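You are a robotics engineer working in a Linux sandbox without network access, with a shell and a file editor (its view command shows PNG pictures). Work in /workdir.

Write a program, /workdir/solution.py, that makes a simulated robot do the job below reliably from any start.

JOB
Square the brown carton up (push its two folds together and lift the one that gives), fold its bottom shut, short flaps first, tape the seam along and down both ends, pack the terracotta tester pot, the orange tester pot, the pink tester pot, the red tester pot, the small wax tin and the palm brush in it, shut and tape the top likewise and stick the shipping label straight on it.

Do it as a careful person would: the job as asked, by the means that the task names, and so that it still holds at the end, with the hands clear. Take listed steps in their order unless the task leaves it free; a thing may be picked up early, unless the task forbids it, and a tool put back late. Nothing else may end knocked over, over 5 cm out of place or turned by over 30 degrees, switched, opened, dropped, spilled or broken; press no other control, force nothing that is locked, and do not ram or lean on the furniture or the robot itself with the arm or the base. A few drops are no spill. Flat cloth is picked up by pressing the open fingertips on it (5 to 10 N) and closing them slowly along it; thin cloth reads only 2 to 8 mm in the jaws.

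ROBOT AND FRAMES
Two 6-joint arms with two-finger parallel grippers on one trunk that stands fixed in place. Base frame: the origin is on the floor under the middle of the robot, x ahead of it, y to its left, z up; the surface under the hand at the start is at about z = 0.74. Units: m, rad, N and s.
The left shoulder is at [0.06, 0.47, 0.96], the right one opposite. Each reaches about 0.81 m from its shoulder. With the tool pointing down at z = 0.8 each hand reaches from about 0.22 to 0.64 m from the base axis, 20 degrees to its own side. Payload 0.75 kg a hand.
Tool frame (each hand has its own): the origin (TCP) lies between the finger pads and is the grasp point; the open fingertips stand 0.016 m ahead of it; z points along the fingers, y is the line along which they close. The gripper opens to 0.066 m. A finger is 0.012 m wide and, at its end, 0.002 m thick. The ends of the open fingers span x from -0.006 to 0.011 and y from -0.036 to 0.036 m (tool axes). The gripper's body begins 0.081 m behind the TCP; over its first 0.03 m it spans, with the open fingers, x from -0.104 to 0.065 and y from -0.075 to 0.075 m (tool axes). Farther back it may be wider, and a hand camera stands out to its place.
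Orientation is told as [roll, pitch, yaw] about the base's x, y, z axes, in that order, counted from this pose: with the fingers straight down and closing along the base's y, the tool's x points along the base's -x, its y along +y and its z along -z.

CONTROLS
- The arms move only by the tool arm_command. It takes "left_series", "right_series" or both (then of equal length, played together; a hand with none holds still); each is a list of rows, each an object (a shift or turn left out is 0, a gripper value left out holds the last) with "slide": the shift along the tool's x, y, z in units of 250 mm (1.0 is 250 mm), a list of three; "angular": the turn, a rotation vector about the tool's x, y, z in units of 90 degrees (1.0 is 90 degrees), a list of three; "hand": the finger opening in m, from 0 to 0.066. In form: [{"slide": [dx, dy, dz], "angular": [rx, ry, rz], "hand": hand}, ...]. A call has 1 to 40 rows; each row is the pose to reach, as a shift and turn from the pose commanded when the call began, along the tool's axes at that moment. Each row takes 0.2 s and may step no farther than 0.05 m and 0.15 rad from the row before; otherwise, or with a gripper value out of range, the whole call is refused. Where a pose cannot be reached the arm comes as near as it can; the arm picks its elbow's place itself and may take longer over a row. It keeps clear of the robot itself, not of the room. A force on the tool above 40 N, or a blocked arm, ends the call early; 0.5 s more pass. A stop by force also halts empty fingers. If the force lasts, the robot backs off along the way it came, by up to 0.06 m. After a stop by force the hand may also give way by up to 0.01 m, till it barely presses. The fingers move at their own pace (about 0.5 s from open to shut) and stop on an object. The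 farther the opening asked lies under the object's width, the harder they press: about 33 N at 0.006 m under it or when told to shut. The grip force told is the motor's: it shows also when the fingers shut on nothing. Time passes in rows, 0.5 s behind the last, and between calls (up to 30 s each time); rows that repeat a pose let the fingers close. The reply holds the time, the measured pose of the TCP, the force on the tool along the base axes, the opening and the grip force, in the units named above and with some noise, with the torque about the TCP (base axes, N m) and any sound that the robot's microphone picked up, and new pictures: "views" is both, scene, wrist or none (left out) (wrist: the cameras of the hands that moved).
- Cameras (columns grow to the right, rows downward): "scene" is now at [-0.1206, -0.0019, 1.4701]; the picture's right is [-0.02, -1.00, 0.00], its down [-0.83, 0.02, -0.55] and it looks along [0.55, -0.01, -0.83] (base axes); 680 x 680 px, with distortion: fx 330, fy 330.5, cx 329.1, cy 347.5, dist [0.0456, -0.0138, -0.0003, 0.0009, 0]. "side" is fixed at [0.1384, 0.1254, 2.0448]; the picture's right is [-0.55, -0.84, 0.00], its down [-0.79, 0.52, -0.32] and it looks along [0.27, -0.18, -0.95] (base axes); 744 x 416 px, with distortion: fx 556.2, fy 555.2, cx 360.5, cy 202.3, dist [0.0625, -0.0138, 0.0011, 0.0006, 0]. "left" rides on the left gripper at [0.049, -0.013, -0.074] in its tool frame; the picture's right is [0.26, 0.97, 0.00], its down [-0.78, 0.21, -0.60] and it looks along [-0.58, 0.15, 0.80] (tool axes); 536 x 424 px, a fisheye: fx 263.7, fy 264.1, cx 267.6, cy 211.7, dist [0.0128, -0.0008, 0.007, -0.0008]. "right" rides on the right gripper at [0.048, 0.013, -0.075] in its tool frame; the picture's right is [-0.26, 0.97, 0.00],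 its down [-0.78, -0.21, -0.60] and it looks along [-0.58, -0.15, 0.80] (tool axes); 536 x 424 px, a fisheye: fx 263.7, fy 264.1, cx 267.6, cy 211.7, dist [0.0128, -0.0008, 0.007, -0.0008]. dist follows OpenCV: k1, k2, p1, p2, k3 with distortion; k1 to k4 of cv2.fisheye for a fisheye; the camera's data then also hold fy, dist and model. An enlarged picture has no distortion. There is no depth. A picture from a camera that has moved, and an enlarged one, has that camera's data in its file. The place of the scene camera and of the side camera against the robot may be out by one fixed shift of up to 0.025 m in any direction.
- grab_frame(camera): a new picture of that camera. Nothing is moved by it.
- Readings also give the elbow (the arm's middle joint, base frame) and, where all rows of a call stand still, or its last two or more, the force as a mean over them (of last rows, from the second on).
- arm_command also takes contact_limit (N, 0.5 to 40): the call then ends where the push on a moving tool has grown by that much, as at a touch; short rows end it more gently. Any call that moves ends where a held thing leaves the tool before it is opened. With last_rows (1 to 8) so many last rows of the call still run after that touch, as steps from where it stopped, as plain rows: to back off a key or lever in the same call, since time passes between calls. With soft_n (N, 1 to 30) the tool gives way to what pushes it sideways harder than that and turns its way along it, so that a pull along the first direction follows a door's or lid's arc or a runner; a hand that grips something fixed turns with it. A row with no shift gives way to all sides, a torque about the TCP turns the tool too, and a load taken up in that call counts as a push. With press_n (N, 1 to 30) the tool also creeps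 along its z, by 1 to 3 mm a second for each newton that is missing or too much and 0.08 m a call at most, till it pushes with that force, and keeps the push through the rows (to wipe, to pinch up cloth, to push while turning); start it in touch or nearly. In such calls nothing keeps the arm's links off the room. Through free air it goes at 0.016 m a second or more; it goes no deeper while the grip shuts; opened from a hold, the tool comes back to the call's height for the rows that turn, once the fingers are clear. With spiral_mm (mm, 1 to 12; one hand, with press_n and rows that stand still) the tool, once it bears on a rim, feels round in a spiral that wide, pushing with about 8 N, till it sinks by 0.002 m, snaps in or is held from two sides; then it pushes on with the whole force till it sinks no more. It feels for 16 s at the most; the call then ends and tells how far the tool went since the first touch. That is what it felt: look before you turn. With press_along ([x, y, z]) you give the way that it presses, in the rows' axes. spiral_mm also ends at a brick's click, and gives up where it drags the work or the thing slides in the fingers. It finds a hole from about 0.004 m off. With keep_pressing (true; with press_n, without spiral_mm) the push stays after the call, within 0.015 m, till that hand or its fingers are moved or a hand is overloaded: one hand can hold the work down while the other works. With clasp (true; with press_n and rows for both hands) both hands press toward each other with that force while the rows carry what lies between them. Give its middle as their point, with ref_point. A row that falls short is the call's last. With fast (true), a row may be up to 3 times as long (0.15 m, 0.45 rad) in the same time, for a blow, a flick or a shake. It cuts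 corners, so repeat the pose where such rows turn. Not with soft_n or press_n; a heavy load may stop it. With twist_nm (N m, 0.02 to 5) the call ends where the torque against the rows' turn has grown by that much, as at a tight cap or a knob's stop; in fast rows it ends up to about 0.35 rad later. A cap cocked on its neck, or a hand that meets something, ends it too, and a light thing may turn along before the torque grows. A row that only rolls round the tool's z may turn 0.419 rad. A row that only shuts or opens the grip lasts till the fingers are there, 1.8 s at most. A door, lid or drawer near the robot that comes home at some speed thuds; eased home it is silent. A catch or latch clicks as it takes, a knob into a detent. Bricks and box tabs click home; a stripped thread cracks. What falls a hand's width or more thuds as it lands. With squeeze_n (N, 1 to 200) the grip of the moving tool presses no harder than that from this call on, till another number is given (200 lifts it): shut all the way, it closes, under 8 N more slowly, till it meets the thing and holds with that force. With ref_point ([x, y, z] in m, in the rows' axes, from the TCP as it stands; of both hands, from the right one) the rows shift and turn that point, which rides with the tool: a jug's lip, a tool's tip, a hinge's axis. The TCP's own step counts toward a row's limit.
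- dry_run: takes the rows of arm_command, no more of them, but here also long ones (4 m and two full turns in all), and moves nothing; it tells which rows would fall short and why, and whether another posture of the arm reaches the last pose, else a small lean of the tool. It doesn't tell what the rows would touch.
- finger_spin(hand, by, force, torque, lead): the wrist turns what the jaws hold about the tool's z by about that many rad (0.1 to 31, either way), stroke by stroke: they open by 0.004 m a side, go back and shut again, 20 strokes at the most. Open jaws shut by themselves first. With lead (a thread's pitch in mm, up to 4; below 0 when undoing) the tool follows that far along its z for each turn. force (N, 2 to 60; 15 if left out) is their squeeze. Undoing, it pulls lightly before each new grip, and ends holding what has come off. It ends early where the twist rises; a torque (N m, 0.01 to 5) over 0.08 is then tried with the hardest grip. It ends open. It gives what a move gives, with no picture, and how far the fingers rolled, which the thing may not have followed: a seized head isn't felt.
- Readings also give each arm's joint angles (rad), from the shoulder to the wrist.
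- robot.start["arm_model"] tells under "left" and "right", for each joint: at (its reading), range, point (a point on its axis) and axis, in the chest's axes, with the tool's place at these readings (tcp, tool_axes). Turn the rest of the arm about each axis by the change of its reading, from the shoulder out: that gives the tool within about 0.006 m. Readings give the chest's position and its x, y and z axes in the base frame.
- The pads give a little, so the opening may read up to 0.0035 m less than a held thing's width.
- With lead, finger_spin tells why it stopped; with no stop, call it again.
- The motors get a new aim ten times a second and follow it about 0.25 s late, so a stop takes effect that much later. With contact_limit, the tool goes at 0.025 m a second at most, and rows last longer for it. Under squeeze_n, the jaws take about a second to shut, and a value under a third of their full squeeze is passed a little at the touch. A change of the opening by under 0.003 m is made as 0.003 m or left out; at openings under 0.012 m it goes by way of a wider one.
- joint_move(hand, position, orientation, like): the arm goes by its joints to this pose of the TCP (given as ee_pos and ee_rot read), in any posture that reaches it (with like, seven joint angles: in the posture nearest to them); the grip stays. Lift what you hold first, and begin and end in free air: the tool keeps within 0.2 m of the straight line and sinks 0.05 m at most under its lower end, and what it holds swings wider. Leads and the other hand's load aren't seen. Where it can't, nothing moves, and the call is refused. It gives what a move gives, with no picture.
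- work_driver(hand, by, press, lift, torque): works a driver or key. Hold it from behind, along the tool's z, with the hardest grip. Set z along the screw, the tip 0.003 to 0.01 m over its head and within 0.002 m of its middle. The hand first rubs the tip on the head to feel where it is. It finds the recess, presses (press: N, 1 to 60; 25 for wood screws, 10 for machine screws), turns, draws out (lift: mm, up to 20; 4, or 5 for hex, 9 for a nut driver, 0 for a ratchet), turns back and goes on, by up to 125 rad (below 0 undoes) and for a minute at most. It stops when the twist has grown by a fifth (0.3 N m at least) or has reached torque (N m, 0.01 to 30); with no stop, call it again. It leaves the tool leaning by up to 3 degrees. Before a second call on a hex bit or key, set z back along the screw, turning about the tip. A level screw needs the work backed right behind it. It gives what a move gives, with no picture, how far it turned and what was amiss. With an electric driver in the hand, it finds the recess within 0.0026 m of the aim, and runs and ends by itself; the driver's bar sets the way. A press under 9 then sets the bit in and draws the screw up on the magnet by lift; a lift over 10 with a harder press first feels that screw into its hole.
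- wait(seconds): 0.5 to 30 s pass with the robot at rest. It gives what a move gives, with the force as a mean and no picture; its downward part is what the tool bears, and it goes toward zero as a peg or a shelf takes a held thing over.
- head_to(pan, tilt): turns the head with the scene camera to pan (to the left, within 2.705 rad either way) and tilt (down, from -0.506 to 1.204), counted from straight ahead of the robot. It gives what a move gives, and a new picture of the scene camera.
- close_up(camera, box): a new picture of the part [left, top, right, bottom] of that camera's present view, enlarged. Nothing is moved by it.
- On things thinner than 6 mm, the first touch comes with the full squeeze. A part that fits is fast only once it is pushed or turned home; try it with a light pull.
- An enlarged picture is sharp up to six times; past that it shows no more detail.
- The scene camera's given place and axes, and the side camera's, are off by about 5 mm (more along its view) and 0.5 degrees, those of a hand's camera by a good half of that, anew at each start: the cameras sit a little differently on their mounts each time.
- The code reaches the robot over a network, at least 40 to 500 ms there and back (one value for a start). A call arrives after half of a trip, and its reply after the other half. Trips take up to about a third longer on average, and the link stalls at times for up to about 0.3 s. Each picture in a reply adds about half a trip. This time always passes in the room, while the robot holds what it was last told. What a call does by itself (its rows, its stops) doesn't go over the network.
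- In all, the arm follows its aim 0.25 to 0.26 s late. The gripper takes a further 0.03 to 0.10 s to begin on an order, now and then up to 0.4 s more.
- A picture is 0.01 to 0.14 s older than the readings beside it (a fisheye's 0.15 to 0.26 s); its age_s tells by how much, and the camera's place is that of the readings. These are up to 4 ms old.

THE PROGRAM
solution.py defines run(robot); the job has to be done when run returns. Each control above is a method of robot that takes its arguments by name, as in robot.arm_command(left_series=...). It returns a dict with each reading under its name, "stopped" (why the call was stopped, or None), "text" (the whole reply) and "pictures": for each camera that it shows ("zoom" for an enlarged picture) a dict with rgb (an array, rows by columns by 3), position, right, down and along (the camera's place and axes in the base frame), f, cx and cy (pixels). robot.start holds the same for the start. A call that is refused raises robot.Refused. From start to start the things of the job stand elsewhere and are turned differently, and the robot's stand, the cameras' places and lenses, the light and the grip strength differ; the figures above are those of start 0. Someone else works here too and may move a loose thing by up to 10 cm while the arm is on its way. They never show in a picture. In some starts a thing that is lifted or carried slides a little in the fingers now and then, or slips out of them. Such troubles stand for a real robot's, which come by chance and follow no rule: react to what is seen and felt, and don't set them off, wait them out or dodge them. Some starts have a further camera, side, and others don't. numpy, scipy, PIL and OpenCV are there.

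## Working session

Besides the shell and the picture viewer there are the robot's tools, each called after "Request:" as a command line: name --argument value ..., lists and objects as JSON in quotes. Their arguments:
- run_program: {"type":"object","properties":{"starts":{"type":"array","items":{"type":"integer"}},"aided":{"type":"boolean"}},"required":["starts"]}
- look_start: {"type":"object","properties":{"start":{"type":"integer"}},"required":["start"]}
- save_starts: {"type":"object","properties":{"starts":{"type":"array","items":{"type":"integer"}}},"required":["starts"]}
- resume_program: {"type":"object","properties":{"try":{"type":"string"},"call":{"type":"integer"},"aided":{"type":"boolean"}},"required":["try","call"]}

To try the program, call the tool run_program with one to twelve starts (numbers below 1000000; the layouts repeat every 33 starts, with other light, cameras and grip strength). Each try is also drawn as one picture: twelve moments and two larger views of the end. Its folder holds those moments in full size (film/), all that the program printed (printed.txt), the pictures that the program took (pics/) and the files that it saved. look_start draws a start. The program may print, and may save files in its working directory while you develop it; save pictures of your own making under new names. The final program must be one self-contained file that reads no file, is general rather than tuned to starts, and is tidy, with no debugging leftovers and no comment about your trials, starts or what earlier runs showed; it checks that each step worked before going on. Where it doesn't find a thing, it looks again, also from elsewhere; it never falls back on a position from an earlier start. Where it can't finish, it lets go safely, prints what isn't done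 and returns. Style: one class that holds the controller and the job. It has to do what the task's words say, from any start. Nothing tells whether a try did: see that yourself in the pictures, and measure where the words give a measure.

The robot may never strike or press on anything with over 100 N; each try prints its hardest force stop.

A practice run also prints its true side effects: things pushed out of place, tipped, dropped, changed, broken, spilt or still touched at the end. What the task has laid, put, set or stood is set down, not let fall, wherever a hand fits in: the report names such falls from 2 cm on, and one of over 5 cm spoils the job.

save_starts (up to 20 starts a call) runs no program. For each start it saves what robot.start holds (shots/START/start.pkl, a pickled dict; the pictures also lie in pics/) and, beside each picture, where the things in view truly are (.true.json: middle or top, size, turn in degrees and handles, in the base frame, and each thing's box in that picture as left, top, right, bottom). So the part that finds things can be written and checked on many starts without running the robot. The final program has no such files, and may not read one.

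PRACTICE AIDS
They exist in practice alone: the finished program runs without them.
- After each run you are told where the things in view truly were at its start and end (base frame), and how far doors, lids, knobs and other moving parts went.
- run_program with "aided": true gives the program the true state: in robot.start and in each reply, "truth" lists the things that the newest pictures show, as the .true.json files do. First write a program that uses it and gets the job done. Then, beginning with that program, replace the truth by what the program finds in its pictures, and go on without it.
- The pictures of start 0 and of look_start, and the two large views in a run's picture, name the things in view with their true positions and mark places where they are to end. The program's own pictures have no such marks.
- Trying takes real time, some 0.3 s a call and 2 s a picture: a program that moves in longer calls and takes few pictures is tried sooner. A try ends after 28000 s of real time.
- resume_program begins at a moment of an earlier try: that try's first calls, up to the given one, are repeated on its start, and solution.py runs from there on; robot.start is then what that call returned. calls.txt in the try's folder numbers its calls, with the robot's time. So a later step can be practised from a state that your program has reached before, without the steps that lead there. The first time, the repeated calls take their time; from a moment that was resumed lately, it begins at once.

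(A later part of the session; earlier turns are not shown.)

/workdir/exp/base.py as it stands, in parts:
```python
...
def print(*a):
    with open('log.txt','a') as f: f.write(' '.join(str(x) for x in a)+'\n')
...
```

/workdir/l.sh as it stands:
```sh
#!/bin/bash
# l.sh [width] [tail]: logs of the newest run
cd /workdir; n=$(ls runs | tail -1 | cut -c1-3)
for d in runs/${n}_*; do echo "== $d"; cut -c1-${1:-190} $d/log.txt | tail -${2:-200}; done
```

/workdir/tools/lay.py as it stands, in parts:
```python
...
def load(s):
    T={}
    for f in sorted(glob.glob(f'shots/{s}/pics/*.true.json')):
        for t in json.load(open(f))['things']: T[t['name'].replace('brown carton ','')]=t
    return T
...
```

```bash
cd /workdir && ./l.sh 150 45; python3 tools/m.py last -k zoom -c 5 -s 300; cat exp/dev.py
```

```text
== runs/050_start22
  @74 brown carton [0.306, -0.184, 0.871] y-70.0 t90 | red tape gun [0.515, -0.417, 0.769] y10.0 t0 | Fb=0 Rb=0 Rt=0 Rw=89
  box [ 0.383 -0.157  0.922] -70.1 moved [1. 0. 0.] n 2
#75 t=224 l tip=[ 0.355 -0.023  1.031] d=[-1 -2  0] dR=[0 0 0] F=[-3  6  0] o=66.0 g=0
#75 t=224 r tip=[ 0.433 -0.235  1.033] d=[0 0 1] dR=[1 0 0] F=[-9 -6 -4] o=65.8 g=0
  @76 brown carton [0.306, -0.184, 0.871] y-70.0 t90 | Bb=0 Bw=91 Fb=0 Lb=-0 Lw=89 Rb=0 Rw=89
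#77 t=225 l tip=[ 0.361 -0.034  0.988] d=[1 0 3] dR=[ 0 -1  0] F=[1 0 3] o=40.0 g=0
#77 t=225 r tip=[ 0.434 -0.235  0.993] d=[0 0 1] dR=[1 0 0] F=[4 2 3] o=65.8 g=0
  @78 brown carton [0.306, -0.184, 0.871] y-70.0 t90 | Bb=0 Bw=91 Fb=0 Lb=-0 Lw=89 Rb=0 Rw=89
#79 t=230 l tip=[ 0.378 -0.094  0.913] d=[-4  0 -4] dR=[ 1  0 -1] F=[ 0 -2  5] o=40.0 g=0
#79 t=230 r tip=[ 0.404 -0.151  0.911] d=[1 3 2] dR=[1 0 0] F=[1 1 7] o=65.8 g=0
  @80 brown carton [0.308, -0.185, 0.871] y-69.0 t90 | Bb=0 Bw=90 Fb=0 Lb=101 Lw=90 Rb=95 Rw=90
#81 t=232 l tip=[ 0.309 -0.004  0.983] d=[2 0 1] dR=[0 0 0] F=[ 2 -6 -3] o=30.0 g=0
#81 t=232 r tip=[ 0.404 -0.151  0.907] d=[ 1  3 -1] dR=[1 0 0] F=[-2 -4  5] o=65.7 g=0
  @82 brown carton [0.308, -0.185, 0.871] y-69.0 t90 | Bb=0 Bw=90 Fb=0 Lb=100 Lw=90 Rb=98 Rw=90
  box [ 0.384 -0.155  0.922] -68.8 moved [-1.  1.  0.] n 4
#83 t=234 l tip=[ 0.274 -0.104  0.987] d=[-3  1  1] dR=[0 0 0] F=[-2  7  1] o=30.0 g=0
  @84 brown carton [0.308, -0.185, 0.871] y-69.0 t90 | Bb=0 Bw=90 Fb=0 Lb=100 Lw=90 Rb=98 Rw=90
#85 t=236 l tip=[ 0.276 -0.105  0.987] d=[-2  0  1] dR=[0 0 0] F=[-3  6  3] o=2.2 g=33
  @86 brown carton [0.308, -0.185, 0.871] y-69.0 t90 | Bb=0 Bw=90 Fb=-1 Lb=100 Lw=90 Rb=98 Rw=90
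#87 t=238 l tip=[ 0.306 -0.094  0.98 ] d=[-2 -1  2] dR=[ 0 -1  0] F=[-3  5  6] o=2.5 g=33
  @88 brown carton [0.308, -0.185, 0.871] y-69.0 t90 | Bb=0 Bw=90 Fb=27 Lb=100 Lw=90 Rb=98 Rw=90
#89 t=240 l tip=[ 0.327 -0.086  0.96 ] d=[1 0 1] dR=[ 0 -1  0] F=[-6  7  5] o=2.2 g=33
  @90 brown carton [0.308, -0.186, 0.871] y-69.0 t90 | Bb=0 Bw=90 Fb=54 Lb=100 Lw=90 Rb=98 Rw=90
#91 t=242 r tip=[ 0.43  -0.162  1.024] d=[ 1 -2  2] dR=[1 0 0] F=[-1 -1 -5] o=49.6 g=0
#91 t=242 l tip=[ 0.333 -0.084  0.95 ] d=[2 0 1] dR=[ 0 -1  0] F=[-3  4  7] o=2.2 g=33
  @92 brown carton [0.308, -0.186, 0.871] y-69.0 t90 | Bb=0 Bw=90 Fb=64 Lb=88 Lt=-0 Lw=90 Rb=88
#93 t=247 r tip=[ 0.439 -0.123  0.997] d=[2 1 3] dR=[1 0 0] F=[12 12  4] o=65.5 g=0
  @94 brown carton [0.308, -0.186, 0.871] y-69.0 t90 | Bb=0 Bw=90 Fb=64 Lb=88 Lt=-0 Lw=90 Rb=88
#95 t=249 r tip=[ 0.395 -0.14   0.99 ] d=[0 1 7] dR=[ 2  1 -1] F=[12  8  5] o=66.0 g=1
#95 t=249 l tip=[ 0.334 -0.085  0.948] d=[ 3 -1 -1] dR=[0 0 0] F=[-3  0  5] o=2.2 g=33
  @96 brown carton [0.309, -0.186, 0.871] y-69.0 t90 | Bb=27 Bw=90 Fb=65 Lb=88 Lt=-0 Lw=90 Rb=88
#97 t=251 r tip=[ 0.37  -0.146  0.951] d=[-4  3  5] dR=[2 1 0] F=[2 1 8] o=65.5 g=0
#97 t=251 l tip=[ 0.335 -0.084  0.948] d=[ 3  0 -1] dR=[0 0 0] F=[-2  0  4] o=2.2 g=33
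  @98 brown carton [0.31, -0.186, 0.871] y-69.0 t90 | Bb=65 Bw=90 Fb=65 Lb=88 Lw=90 Rb=88 Rw=90
#99 t=253 l tip=[ 0.32  -0.025  0.954] d=[1 0 1] dR=[0 0 0] F=[ 3 -6 -4] o=12.3 g=0
  @100 brown carton [0.309, -0.183, 0.871] y-69.0 t90 | Bb=66 Bw=90 Fb=55 Lb=88 Lw=90 Rb=88 Rw=90
#101 t=255 r tip=[ 0.379 -0.142  0.925] d=[-2  4  1] dR=[1 0 0] F=[ 0  4 15] o=65.0 g=0
  @102 brown carton [0.312, -0.182, 0.871] y-69.0 t90 | Bb=88 Bw=90 Fb=88 Lb=90 Lw=90 Rb=90 Rw=90
  box [ 0.388 -0.153  0.922] -68.8 moved [-1.  5.  0.] n 4
runs/050_start22 16

import json, pickle, time
DRY=False
np.set_printoptions(precision=3,suppress=True,linewidth=170)
def log(*a):
    with open('log.txt','a') as f: f.write(' '.join(str(x) for x in a)+'\n')
class Dev(CartonJob):
    SKIP=('robot','now','T','watch')
    watch=None
    def follow(s,*a,**k):
        r=super().follow(*a,**k)
        if s.watch: s.zoom(*s.watch)
        return r
    quiet=False
    def __init__(s,robot):
        s.n=0; s.T={}
        super().__init__(robot)
        if RESUME:
            d=pickle.loads(RESUME); s.__dict__.update(d); s.quiet=False
            if 'q' not in d: s.q={h:postures(h,*s.aim[h])[0] for h in HANDS}
    def dump(s):
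        d={k:v for k,v in s.__dict__.items() if k not in s.SKIP}
        def strip(v):
            if isinstance(v,dict): return {k:(strip(x) if k!='rgb' else np.zeros(x.shape[:2]+(0,),np.uint8)) for k,x in v.items() if k!='smooth'}
            return v
        with open('state.pk','ab') as f: pickle.dump((s.n,pickle.dumps(strip(d))),f)
    def call(s,name,**a):
        s.dump()
        r=super().call(name,**a); s.n+=1
        if r.get('truth') is not None and r.get('pictures'): s.T={t['name'].replace('brown carton ',''):t for t in r['truth']}
        return r
    def play(s,rows,**o):
        ok=super().play(rows,**o); L=s.now
        if ok:
            with open('joints.pk','ab') as f:
                for h in HANDS: pickle.dump((h,h in rows,arm_joints(h,*s.sent[h],s.q[h]),s.joints(h),s.way[h],L[h+'_force'],L[h+'_moment'],s.push[h]),f)
        if not s.quiet or not ok:
          for h in rows:
            p,R=s.pose(h)
            log(f"#{s.n} t={L['time_s']:.0f} {h[0]} tip={p+R@TIP} d={np.round(s.held_back(h)*1000).astype(int)} dR={np.round(np.degrees(rotvec(R@s.aim[h][1].T))).astype(int)} F={np.round(L[h+'_force']).astype(int)} o={L[h+'_opening']*1000:.1f} g={L[h+'_grasp_force']:.0f}")
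        extra=[l[:110] for l in L['text'].split('\n') if not l.startswith(('time_s','left_','right_','chest','head pan','left joints','right joints','stops so'))]
        if extra: log('   ',extra)
        return ok
    def untwist(s,h,q):
        log('UNTWIST',h,q,s.joints(h)); super().untwist(h,q)
    def zoom(s,P,size):
        v=s.look_close(np.array(P,float),size); s.truth(); return v
    def truth(s):
        T=getattr(s,'T',{})
        log(f'  @{s.n}',' | '.join(f"{n} {t.get('centre',t.get('top'))} y{t.get('yaw')} t{t.get('tilt')}" for n,t in T.items() if n in('brown carton','red tape gun')),'|',
            ' '.join(f"{n[0].upper()}{n.split()[1][0]}={t['now']:.0f}" for n,t in sorted(T.items()) if 'now' in t and n.split()[0] in('left','right','front','back')))
def tip(P,R,o=None,side=0,push=None): return (np.array(P,float)-R@(TIP+Y*side*(o or 0)/2),R,o,push)
def run(robot):
    b=Dev(robot)
    try: script(b)
    except Exception:
        import traceback; log('\n'.join(l for l in traceback.format_exc().split('\n') if 'solution.py' in l or l[:1].isalpha())[-600:])
    b.dump()
def camdown(h,t): return leaning(h,t)
def camup(h,t): return camdown(h,t)@turn(Z,180)
def flatframe(b):
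    e=about_z(b.flat[2])[:,0]; n=np.cross(e,Z); L=vec(*b.flat[:2],0.74)-0.19*e
    return L,e,n,(lambda d,w,z:L+d*e+w*n+z*Z)
def trueflat(b):
    if DRY: return
    if 'brown carton' in b.T: t=b.T['brown carton']; c=vec(*t['centre'][:2],.74)
    else: t=b.T['inside']; c=vec(*t['top'][:2],.74)+0.045*heading(t['yaw']+90)
    yaw=t['yaw']
    ax=[v['axis'] for k,v in b.T.items() if k.endswith('wall')]
    if ax: yaw=yaw+wrap(bearing(ax[0])+90-yaw,180)
    b.flat=vec(*(c+.08*heading(yaw))[:2],np.radians(yaw))
def angle(b):
    for k,s in (('left wall',1),('right wall',1),('back wall',-1)):
        if k in b.T: return b.T[k]['now'] if s>0 else 180-b.T[k]['now']
def tz(b,h): return b.pose(h)[0]+b.pose(h)[1]@TIP
def truebox(b,lying,default):
    "centre and long axis of the squared tube from the truth"
    if DRY: return default
    T=b.T; fl=[k for k in T if k.startswith(('back','front')) and k.endswith('flap')]
    e=unit(vec(*T[fl[0]]['axis'][:2],0)); e=e if e[1]<0 else -e; m=np.cross(Z,e)
    if lying:
        t=T.get('back wall'); t=t if t and t['centre'][2]>.85 else T['brown carton']
        a=angle(b); c=vec(*t['centre'][:2],.74+.0834)
        if t is T.get('back wall'): c=c-e*.08*cos(a)
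        return c,e
    P=[vec(*T[k]['pivot']) for k in fl]; S=[T[k] for k in T if k.startswith(('left','right')) and k.endswith('flap')]
    top=lambda t:t['pivot'][2]>.80 and t['pivot'][2]>max(x['pivot'][2] for x in S)-.03
    return None
def dumpT(b):
    for k,t in b.T.items():
        if 'wall' in k or 'flap' in k or k in('brown carton','inside'): log('    ',k,t.get('centre',t.get('top')),t.get('pivot',''),t.get('axis',''),t.get('now',''))
def setbox(b,end='bottom'):
    "rim centre and axis of the standing box from the truth"
    if DRY: return
    T=b.T; F={k.split()[0]:t for k,t in T.items() if k.endswith(end+' flap')}
    t=F.get('front') or F.get('back'); e=unit(vec(*t['axis'][:2],0)); e=e if e@b.axis>0 else -e; m=np.cross(Z,e)
    Lg=[vec(*F[k]['pivot']) for k in('front','back') if k in F]; S=[vec(*F[k]['pivot']) for k in('left','right') if k in F]
    est=[p-m*LONG_HINGE*np.sign((p-b.rim)@m) for p in Lg]+[p-e*SHORT_HINGE*np.sign((p-b.rim)@e)+.004*Z for p in S]
    c=np.mean(est,axis=0); log('  box',c,round(bearing(e),1),'moved',np.round((c-b.rim)@np.array([e,m,Z]).T*1000),'n',len(est)); b.rim,b.axis=c,e
```

View /workdir/tmp/m.png

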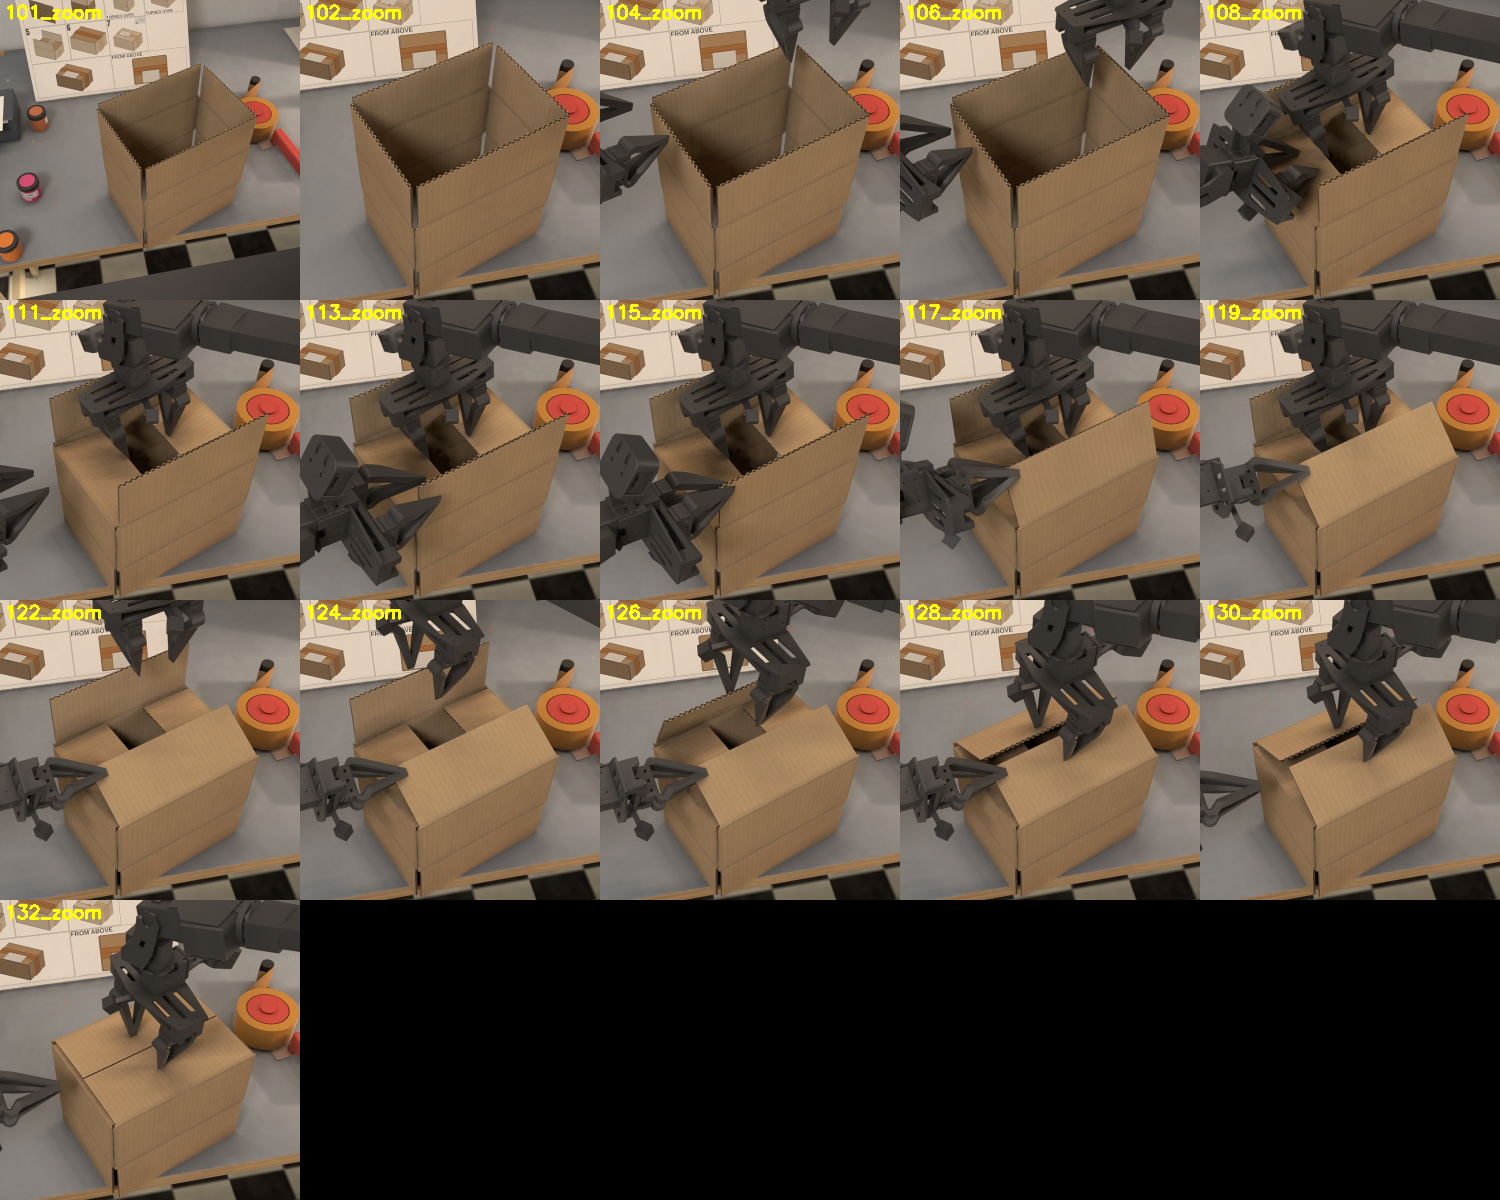

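```bash
cd /workdir; ls exp tools runs tmp | head -150; grep -l -i gun exp/*.py
```

```text
exp:
base.py
dev.py
e1.py
e10.py
e11.py
e12.py
e13.py
e14.py
e15.py
e16.py
e17.py
e18.py
e19.py
e2.py
e20.py
e21.py
e22.py
e23.py
e24.py
e25.py
e26.py
e27.py
e28.py
e29.py
e3.py
e30.py
e31.py
e32.py
e33.py
e34.py
e35.py
e4.py
e5.py
e6.py
e7.py
e8.py
e9.py

runs:
003_start0
004_start11
005_start11
006_start11
007_start11
008_start11
009_start11
010_start11
011_start15
011_start3
012_start11
013_start11
014_start22
015_start17
015_start22
016_start11
016_start22
017_start22
018_start22
019_start22
020_start22
021_start22
022_start22
023_start22
024_start22
025_start22
026_start22
027_start22
028_start22
029_start22
030_start22
031_start22
032_start22
033_start22
034_start22
035_start22
036_start22
037_start22
038_start22
039_start22
040_start22
041_start22
042_start22
043_start22
044_start22
045_start22
046_start22
047_start22
048_start22
049_start22
050_start22

tmp:
a.png
b.png
dry
m.png
m0.png
m1.png
pnp17.pk
pnp22.pk
t.py

tools:
body.py
cal2.py
cam.py
dj.py
dry.py
gfit.py
j.py
kfit.py
kin.py
lay.py
lib.py
m.py
mont.py
pick.py
pnp.py
tipfit.py
truth.py
v.py
exp/base.py
exp/dev.py
exp/e4.py
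```

```bash
cd /workdir && python3 - <<'P'
import json,glob
t=json.load(open(glob.glob('shots/22/pics/*scene.true.json')[0]))
for x in (t if isinstance(t,list) else t['things']):
    if 'gun' in x['name'] or 'label' in x['name'] or 'tape' in x['name']: print(x)
P
cat src/50_square.py src/40_look.py
```

```text
{'name': 'shipping label', 'centre': [0.64, 0.225, 0.815], 'size': [0.076, 0.114, 0.0], 'yaw': -90.0, 'tilt': 0, 'foot_top_z': [0.814, 0.816], 'box': [258, 305, 286, 329]}

    # ------------------------------------------------------------------ squaring the carton up

    def tip_of(self, hand):
        p, R = self.pose(hand)
        return p + R @ TIP

    def open_carton(self, poke):
        """Pushes the folds together, lifts the raised one, and bends the walls past square so that they stay."""
        along = about_z(self.flat[2])[:, 0]
        fold, shove, gap = vec(*self.flat[:2], TABLE) - (LENGTH + WIDTH) / 2 * along, 0.11, 0.03

        def left(d, z, tilt=20, push=None):
            return tipped(fold + d * along + z * Z, leaning(bearing(along), tilt), 0.04, push)

        def right(d, z, tilt=25, push=None, opening=gap):
            R = leaning(bearing(-along), tilt, 90)
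            return tipped(fold + d * along + z * Z + R[:, 1] * np.sign(R[2, 1]) * gap / 2, R, opening, push)

        def corner(angle, inward, down=0.0, slid=0.0, **more):
            return right(slid + LENGTH - inward + WIDTH * cos(angle), WIDTH * sin(angle) + level - 0.0056 - down, **more)

        self.swing({"left": [left(-0.012, 0.1), left(-0.01, 0), left(shove, 0, 50)],
                    "right": [right(0.392, 0.1), right(0.38, 0), right(0.33, 0.16), right(0.22, 0.12)]}, gap)
        self.follow({"left": [left(-0.012, 0.02), left(-0.01, 0.003)], "right": [right(0.39, 0.02), right(0.388, 0.004)]}, speed=0.08)
        self.follow({"left": [left(-0.01, 0.001, push=-3 * Z)], "right": [right(0.388, 0.001, push=-3 * Z)]}, speed=0.03)
        floor = self.tip_of("left")[2] - TABLE
        level = self.tip_of("right")[2] - TABLE - abs(self.pose("right")[1][2, 1]) * gap / 2 + poke
        self.follow({"left": [left(-0.01, floor, push=0), left(-0.004, floor)],
                     "right": [right(0.388, level, push=0), right(0.381, level)]}, speed=0.03)
        self.follow({"left": [left(0.004, floor)], "right": [corner(2, 0.042)]}, speed=0.04)
        self.follow({"right": [corner(9, 0.042), corner(16, 0.03), corner(24, 0.018), corner(35, 0.008), corner(45, 0.006),
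                               corner(55, 0.006, 0.002)]}, speed=0.04)
        self.follow({"left": [left(slid - 0.002, floor + 0.009, tilt) for slid, tilt in
                              ((0, 22), (0.03, 30), (0.06, 38), (0.09, 46), (shove, 50))],
                     "right": [corner(angle, 0.004, down, slid) for angle, down, slid in
                               ((56, 0.002, 0), (66, 0.004, 0.03), (76, 0.006, 0.06), (86, 0.006, 0.09), (95, 0.006, shove))]}, speed=0.05)
        self.follow({"right": [corner(100, 0.004, 0.006, shove, push=-6 * Z)]})
        self.follow({"left": [left(shove - 0.04, 0.02, 50), left(shove - 0.16, 0.2, 20)]})
        self.follow({"right": [corner(angle, -0.003, 0.006, shove, push=-push * Z)
                               for angle, push in ((110, 5), (120, 3), (127, 2), (133, 2))]}, speed=0.05)
        self.call("wait", seconds=30)
        self.follow({"right": [corner(angle, -0.003, 0.002, shove, push=0) for angle in (125, 115, 105)]
                     + [corner(98, -0.008, -0.01, shove, opening=0.05), corner(92, -0.02, -0.06, shove, opening=0.05)]}, speed=0.05)

    # ------------------------------------------------------------------ turning the carton

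    def tip_over(self, centre, along, to_centre, to_along, offset):
        """Takes the carton by its end walls and turns it a quarter, its near side upward."""
        def grip(side, roll, at, axis, angle, gap, push=0.0):
            up = turn(axis, angle + 45) @ Z
            R = frame(-side * axis * cos(CLASP_LEAN) - up * sin(CLASP_LEAN), roll * np.cross(axis, up))
            spot = at + turn(axis, angle) @ (offset[0] * np.cross(Z, axis) + offset[1] * Z)
            return tipped(spot + side * axis * (LENGTH / 2 + CARD + 0.003 + gap), R, 0.05, -side * axis * push)

        stages = [(0.15, [(centre + 0.1 * Z, along, 0, 0.04), (centre, along, 0, 0.03)]),
                  (0.04, [(centre, along, 0, 0), (centre, along, 0, 0, 5)]),
                  (0.1, [(centre + 0.07 * Z, along, 0, 0, 5), *((TURNING_PLACE, -Y, angle, 0, 5) for angle in range(0, -91, -15)),
                         (to_centre + 0.06 * Z, to_along, -90, 0, 5)]),
                  (0.04, [(to_centre, to_along, -90, 0, 5), (to_centre, to_along, -90, 0), (to_centre, to_along, -90, 0.03)]),
                  (0.15, [(to_centre + 0.1 * Z, to_along, -90, 0.05)])]
        steps = [step for _, stage in stages for step in stage]
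        paths = {hand: self.best_of(hand, [[grip(side, roll, *step) for step in steps] for roll in (1, -1)])
                 for hand, side in zip(HANDS, (-1, 1))}
        self.swing(paths, 0.05)
        for speed, stage in stages:
            self.follow({hand: [path.pop(0) for _ in stage] for hand, path in paths.items()}, speed=speed)

    def stand_up(self, centre, along, to_centre, to_along):
        """Pinches the upper wall of the lying carton from its near end and stands it with that end up."""
        def hold(roll, at, axis, angle, out=0.0, opening=None, lean=0.0):
            R = turn(axis, angle)
            inward, top = R @ np.cross(Z, axis), R @ Z
            spot = at + top * (WIDTH + CARD) / 2 - inward * (HEIGHT / 2 - 0.01 + out) + axis * out * np.tan(np.radians(lean))
            return tipped(spot, frame(inward * cos(lean) - axis * sin(lean), roll * top), opening)

        def midway(t):
            at = centre + t * (to_centre - centre)
            return vec(at[0], at[1], TABLE + 0.17), unit(along + t * (to_along - along)), -90 * t

        stages = [(0.15, [(centre + 0.1 * Z, along, 0, 0.115), (centre, along, 0, 0.105, 0.04)]),
                  (0.08, [(centre, along, 0)]),
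                  (0.1, [*(midway(t) for t in np.linspace(0, 1, 7)), (to_centre + 0.015 * Z, to_along, -90)]),
                  (0.03, [(to_centre, to_along, -90)]),
                  (0.1, [(to_centre, to_along, -90, 0.05, 0.03, 15), (to_centre, to_along, -90, 0.11, 0.03, 28)])]
        path = self.best_of("right", [[hold(roll, *step) for _, stage in stages for step in stage] for roll in (1, -1)])
        self.swing({"right": path}, 0.04)
        for number, (speed, stage) in enumerate(stages):
            self.follow({"right": [path.pop(0) for _ in stage]}, speed=speed)
            if number in (1, 3):
                self.grip("right", 0.0 if number == 1 else 0.03)

    # ------------------------------------------------------------------ looking

    def view_of(self, camera, picture):
        view = dict(picture, camera=camera, q=self.joints(camera) if camera in HANDS else None)
        return set_place(view, self.offsets, self.mounts)

    def look(self, camera):
        return self.view_of(camera, self.call("grab_frame", camera=camera)["pictures"][camera])

    def look_close(self, point, size):
        """An enlarged scene picture, about size wide at the point."""
        lens = set_place(self.lens, self.offsets, self.mounts)
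        middle, half = project(lens, point), lens["f"] * size / 2 / ((point - lens["p"]) @ lens["R"][:, 2])
        box = np.clip(np.r_[middle - half, middle + half], 0, lens["rgb"].shape[0]).astype(int)
        return self.view_of("scene", self.call("close_up", camera="scene", box=box.tolist())["pictures"]["zoom"])

    def turn_head(self, pan, tilt):
        self.lens = self.view_of("scene", self.call("head_to", pan=pan, tilt=tilt)["pictures"]["scene"])
        return self.lens

    def park(self, *hands):
        self.swing({hand: [PARKED[hand]] for hand in hands or HANDS}, OPEN)

    def survey_poses(self, hand, middle, count):
        """Poses, as unlike each other as can be, from which the hand's camera sees the flat carton."""
        found = []
        for toward, tilt, roll in itertools.product(range(0, 360, 20), (5, 20, 35, 50), range(0, 360, 20)):
            sight = slant(heading(toward), tilt)
            R = frame(sight, heading(roll)) @ turn(Y, 22)
            p = middle - 0.36 * sight - R @ HAND_CAMERA
            wrist = p - WRIST_TO_TCP * R[:, 2]
            q = (postures(hand, p, R) + [None])[0]
            if p[2] > 0.88 and 0.25 < p[0] < 0.56 and 0.18 < wrist[0] < 0.56 and joint_margin(q) > 0.25 and q[4] > 0.37:
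                if abs(q[3]) < 1.3 and abs(q[5]) < 2.2 and abs(wrist[1] + SHOULDER[hand][1]) > 0.3:
                    found.append((q * [2, 2, 2, 1, 1.5, 0.7], (p, R)))
        spots = np.array([spot for spot, _ in found])
        chosen = [int(np.linalg.norm(spots - spots.mean(axis=0), axis=1).argmin())]
        while len(chosen) < count:
            chosen.append(int(np.linalg.norm(spots[:, None] - spots[chosen], axis=2).min(axis=1).argmax()))
        return [found[k][1] for k in sorted(chosen, key=lambda k: spots[k][5])]

    def survey(self):
        """Finds the flat carton and calibrates the arms and the cameras on it."""
        self.park()
        for pan, tilt in ((HEAD_PAN, HEAD_TILT), (0.2, 1.0), (-0.6, 0.9)):
            place = find_flat(self.turn_head(pan, tilt))
            if place is not None:
                break
        else:
            raise RuntimeError("the flat carton is not to be seen")
        if pan != HEAD_PAN:
            self.turn_head(HEAD_PAN, HEAD_TILT)
        middle = vec(place[0], place[1], TABLE)
        views = [self.look_close(middle, 0.5)]
        for hand in HANDS:
            for goal in self.survey_poses(hand, middle, 6):
                self.swing({hand: [goal]})
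                views.append(self.look(hand))
            self.park(hand)
        self.flat, offsets, self.mounts, counts = calibrate(views, place)
        for hand in HANDS:
            self.q[hand] = self.q[hand] + offsets[hand] - self.offsets[hand]
            self.aim[hand], self.offsets[hand] = arm_chain(hand, self.q[hand])[:2], offsets[hand]
        return views, counts
```

```bash
cd /workdir && for i in 2 3 4 5 6 7 8; do echo "--- e$i"; cat exp/e$i.py | cut -c1-200 | head -40; done; for r in 004 005 006 007 008 009; do ls runs/${r}_*/pics | wc -l; done; ls runs/004_start11/pics runs/007_start11/pics runs/009_start11/pics| grep png
```

```text
--- e2
def run(robot):
    b=B(robot)
    b.head(-0.25,0.8)
    t=np.radians(38)
    RL=frame([0,-np.sin(t),-np.cos(t)],[-1,0,0])
    if RL[2,0]>0: RL=frame(RL[:,2],[1,0,0])
    print(RL)
    t=np.radians(50)
    RR=frame([0,np.sin(t),-np.cos(t)],[0,0,1])
    print(RR)
    b.jm('left',[0.43,-0.01,0.85],RL)
    b.jm('right',[0.43,-0.47,0.87],RR)
    b.mv('left',[0.43,-0.022,0.78],g=0.04)
    for z in (0.77,0.76,0.75,0.74):
        b.mv('left',[0.43,-0.022,z])
    b.mv('right',[0.43,-0.435,0.80])
    for z in (0.785,0.775,0.765):
        b.mv('right',[0.43,-0.435,z])
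    C=[0.43,-0.23,0.80]
    b.zoom('scene',C,0.6,True)
    b.shot('right');b.shot('left')
    b.mv('right',[0.43,-0.42,0.772],v=0.05)
    b.mv('right',[0.43,-0.40,0.772],v=0.05)
    b.zoom('scene',C,0.6,True)
    b.shot('right');b.shot('left')
--- e3
def run(robot):
    b=B(robot)
    b.jm('left',[0.25,0.40,1.05],down())
    r=b.head(-0.3,0.7)
    c=r['pictures']['scene']['position']
    P=V(0.33,-0.2,0.98)
    a=unit(P+V(0,0,0.05)-c)
    zz=unit(-Z+a*(a@Z))
    for y in (np.cross(a,zz),a):
        R=frame(zz,y)
        if R[1,1]<0 and abs(R[1,1])>0.5: R=frame(zz,-y)
        b.jm('right',P,R)
        for g in (0.066,0.0):
            b.grip('right',g)
            b.zoom('scene',P-0.07*zz,0.3)
            print('POSE',json.dumps([b.pose('right')[0].tolist(),b.pose('right')[1].tolist()]))
    b.head(0,1.1)
    b.shot('side')
--- e4
def run(robot):
    b=B(robot)
    b.jm('left',[0.25,0.40,1.05],down())
    b.head(-0.4,0.75)
    G=rot(Z,10); o=V(0.497,-0.550,0)
    al=np.radians(30)
    R=frame(G@V(np.sin(al),0,-np.cos(al)),G@Y)
    tip=o+G@V(-0.078,-0.021,0.750)
    p=tip-0.016*R[:,2]
    b.jm('right',p+V(0,0,0.12),R)
    b.mv('right',p-0.04*R[:,2]+V(0,0,0.02),g=0.05)
    b.shot('right')
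    b.mv('right',p+V(0,0,0.004),v=0.08)
    b.shot('right')
    b.grip('right',0.0)
    b.shot('right')
    b.zoom('scene',[0.45,-0.55,0.8],0.45,True)
    b.by('right',[0,0,0.12],v=0.08)
    b.shot('right')
    b.zoom('scene',[0.45,-0.55,0.87],0.45,True)
    # gun frame in tool
    Rg=R.T@G; 
    # gun pointing down, travel toward -x
    th=np.radians(60)
    m=unit([-0.5,-0.86,0]); u=m*np.cos(th)+Z*np.sin(th); bb=m*np.sin(th)-Z*np.cos(th)
    Gw=np.stack([-u,-bb,np.cross(u,bb)],1)
    b.mv('right',[0.36,-0.42,1.05],None)
    b.mv('right',[0.40,-0.30,1.03],Gw@Rg.T)
    b.shot('right')
    b.zoom('scene',[0.42,-0.25,0.95],0.5,True)
--- e5
def run(robot):
    b=B(robot); b.n=17
    G=rot(Z,10); al=np.radians(30)
    R=frame(G@V(np.sin(al),0,-np.cos(al)),G@Y); Rg=R.T@G
    th=np.radians(60)
    m=unit([-0.5,-0.86,0]); u=m*np.cos(th)+Z*np.sin(th); bb=m*np.sin(th)-Z*np.cos(th)
    Gw=np.stack([-u,-bb,np.cross(u,bb)],1)
    b.cmd['right']=(V(0.40,-0.30,1.03),Gw@Rg.T)
    b.by('right',[0.05,0.12,-0.04])
    for i in range(5):
        b.by('right',[0,0,-0.01])
    C=[0.45,-0.18,0.80]
    b.zoom('scene',C,0.35,True); b.zoom('side',C,0.35)
    for i in range(3):
        b.by('right',0.04*m,v=0.05)
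        b.zoom('scene',C,0.35,True)
    b.zoom('side',C,0.35)
    b.by('right',[0,0,0.05],v=0.05)
    b.zoom('scene',C,0.35,True)
    b.zoom('side',C,0.35)
--- e6
def run(robot):
    b=B(robot)
    G=rot(Z,10); al=np.radians(38)
    R=frame(G@V(np.sin(al),0,-np.cos(al)),G@Y); Rg=R.T@G
    ro=Rg@V(0.182,-0.039,0.018)+V(0,0,0.016)
    def P(roller,m,th):
        th=np.radians(th); m=unit(m); u=m*np.cos(th)+Z*np.sin(th); bb=m*np.sin(th)-Z*np.cos(th)
        Gw=np.stack([-u,-bb,np.cross(u,bb)],1); Rt=Gw@Rg.T
        return (np.array(roller)-Rt@ro,Rt)
    b.go(right=[P([0.35,-0.15,0.95],[-0.5,-0.86,0],40)])
    b.zoom('scene',[0.35,-0.15,0.95],0.14,True)
    b.go(right=[P([0.30,-0.25,0.95],[0.5,-0.86,0],60)])
    b.zoom('scene',[0.30,-0.25,0.95],0.14,True)
    b.go(right=[P([0.30,-0.25,0.95],[0.86,-0.5,0],60)])
    b.zoom('scene',[0.30,-0.25,0.95],0.14,True)
    m=V(0,-1,0)
    b.go(right=[P([0.43,-0.10,0.82],m,80)])
    for z in (0.78,0.77,0.76,0.75,0.74):
        b.go(right=[P([0.43,-0.10,z],m,80)])
    C=[0.43,-0.15,0.78]
    b.zoom('scene',C,0.25,True)
    for i in range(2):
        b.by('right',0.05*m,v=0.05)
        b.zoom('scene',C,0.25,True)
    b.by('right',[0,0,0.06],v=0.05)
    b.zoom('scene',C,0.25,True)
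    b.zoom('side',C,0.35)
--- e7
def run(robot):
    b=B(robot)
    b.head(-0.25,0.8)
    t=np.radians(22)
    RL=frame([0,-np.sin(t),-np.cos(t)],[1,0,0])
    if RL[2,0]<0: RL=frame(RL[:,2],[-1,0,0])
    def RR(t): t=np.radians(t); return frame([0,np.sin(t),-np.cos(t)],[0,0,1])
    o=0.04
    def tipR(y,z,t):
        R=RR(t); return (V(0.42,y,z)-R@V(0,-o/2,0.016),R,o)
    b.jm('left',[0.42,-0.01,0.87],RL)
    b.jm('right',[0.42,-0.44,0.87],RR(30))
    b.mv('left',[0.425,-0.025,0.79],g=0.0)
    b.go(right=[tipR(-0.435,0.77,30)])
    b.go(left=[([0.425,-0.025,0.753],None)],right=[tipR(-0.435,0.74,30)],v=0.05)
    C=[0.43,-0.23,0.80]
    b.zoom('scene',C,0.6,True)
    b.go(left=[([0.425,-0.038,0.753],None)],right=[tipR(-0.41,0.742,30)],v=0.05)
    b.zoom('scene',C,0.6,True)
    yh=-0.045-0.22
    def arc(ph):
        t=30+15*min(1,ph/60); a=np.radians(ph)
        c=V(0,yh-0.16*np.cos(a),0.748+0.16*np.sin(a))+0.014*RR(t)[:,2]+V(0,0.005,0)
        return tipR(c[1],c[2],t)
    for a0,a1 in((0,15),(15,40),(40,70)):
        b.go(right=[arc(p) for p in np.linspace(a0,a1,6)[1:]],v=0.06)
        b.zoom('scene',C,0.6,True)
    b.go(left=[([0.425,0.02,0.83],None),([0.35,0.15,0.95],None)])
    b.zoom('scene',C,0.6,True)
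    b.go(right=[arc(p) for p in (75,80,85,90)],v=0.06)
    b.zoom('scene',C,0.6,True)
    b.go(right=[arc(p) for p in (80,70,60)],v=0.06)
    b.by('right',[0,-0.05,0.08])
    b.zoom('scene',C,0.6,True)
--- e8
def run(robot):
    b=B(robot); rng=np.random.default_rng(1)
    import time; t0=time.time()
    def q_of(h,p,R,near=None):
        sol,d=ik(h,p,R)
        return max(sol,key=lambda s:s[0][4])[0]
    D=[]
    base={'left':[V(0.3,0.3,0.95),V(0.4,0.15,0.95),V(0.3,0.45,1.1),V(0.45,0.1,0.92)],'right':[V(0.3,-0.35,0.95),V(0.42,-0.2,0.93),V(0.3,-0.5,1.1),V(0.45,-0.3,0.9)]}
    for k in range(4):
        Rs={'left':frame([0.3*(k%2),-0.4*(k%2),-1],Y),'right':frame([0.3*(k%2),0.4*(k%2),-1],Y)}
        for h in base: b.jm(h,base[h][k],Rs[h])
        q0={h:q_of(h,*b.cmd[h]) for h in base}
        for i in range(14):
            W={}
            for h in base:
                q=q0[h]+rng.uniform(-1,1,6)*[0.06,0.05,0.06,0.1,0.1,0.1]
                p,R,_,_=fk(h,q); W[h]=[(p,R)]
            b.go(**W,v=0.1,w=0.4)
            for h in base: D.append([h,q_of(h,*b.cmd[h]).tolist(),q_of(h,*b.pose(h)).tolist(),b.last[h+'_force'],b.last[h+'_moment']])
    json.dump(D,open('D.json','w'))
    print('real',time.time()-t0,b.last['time_s'])
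32
22
22
26
22
20
000_left.png
000_right.png
000_scene.png
000_side.png
003_scene.png
004_zoom.png
005_side.png
006_zoom.png
008_right.png
009_zoom.png
012_right.png
013_zoom.png
015_right.png
016_zoom.png
021_right.png
022_zoom.png
000_left.png
000_right.png
000_scene.png
000_side.png
002_scene.png
005_right.png
008_right.png
010_right.png
011_zoom.png
014_right.png
015_zoom.png
019_right.png
020_zoom.png
046_scene.png
047_zoom.png
049_zoom.png
051_zoom.png
060_zoom.png
062_zoom.png
064_zoom.png
067_zoom.png
068_side.png
069_zoom.png
```

```bash
cd /workdir && python3 tools/m.py 9 -k zoom -c 4 -s 400; cp tmp/m.png tmp/m0.png; python3 tools/m.py 7 -c 4 -s 400
```

```text
runs/009_start11 8
runs/007_start11 9
```

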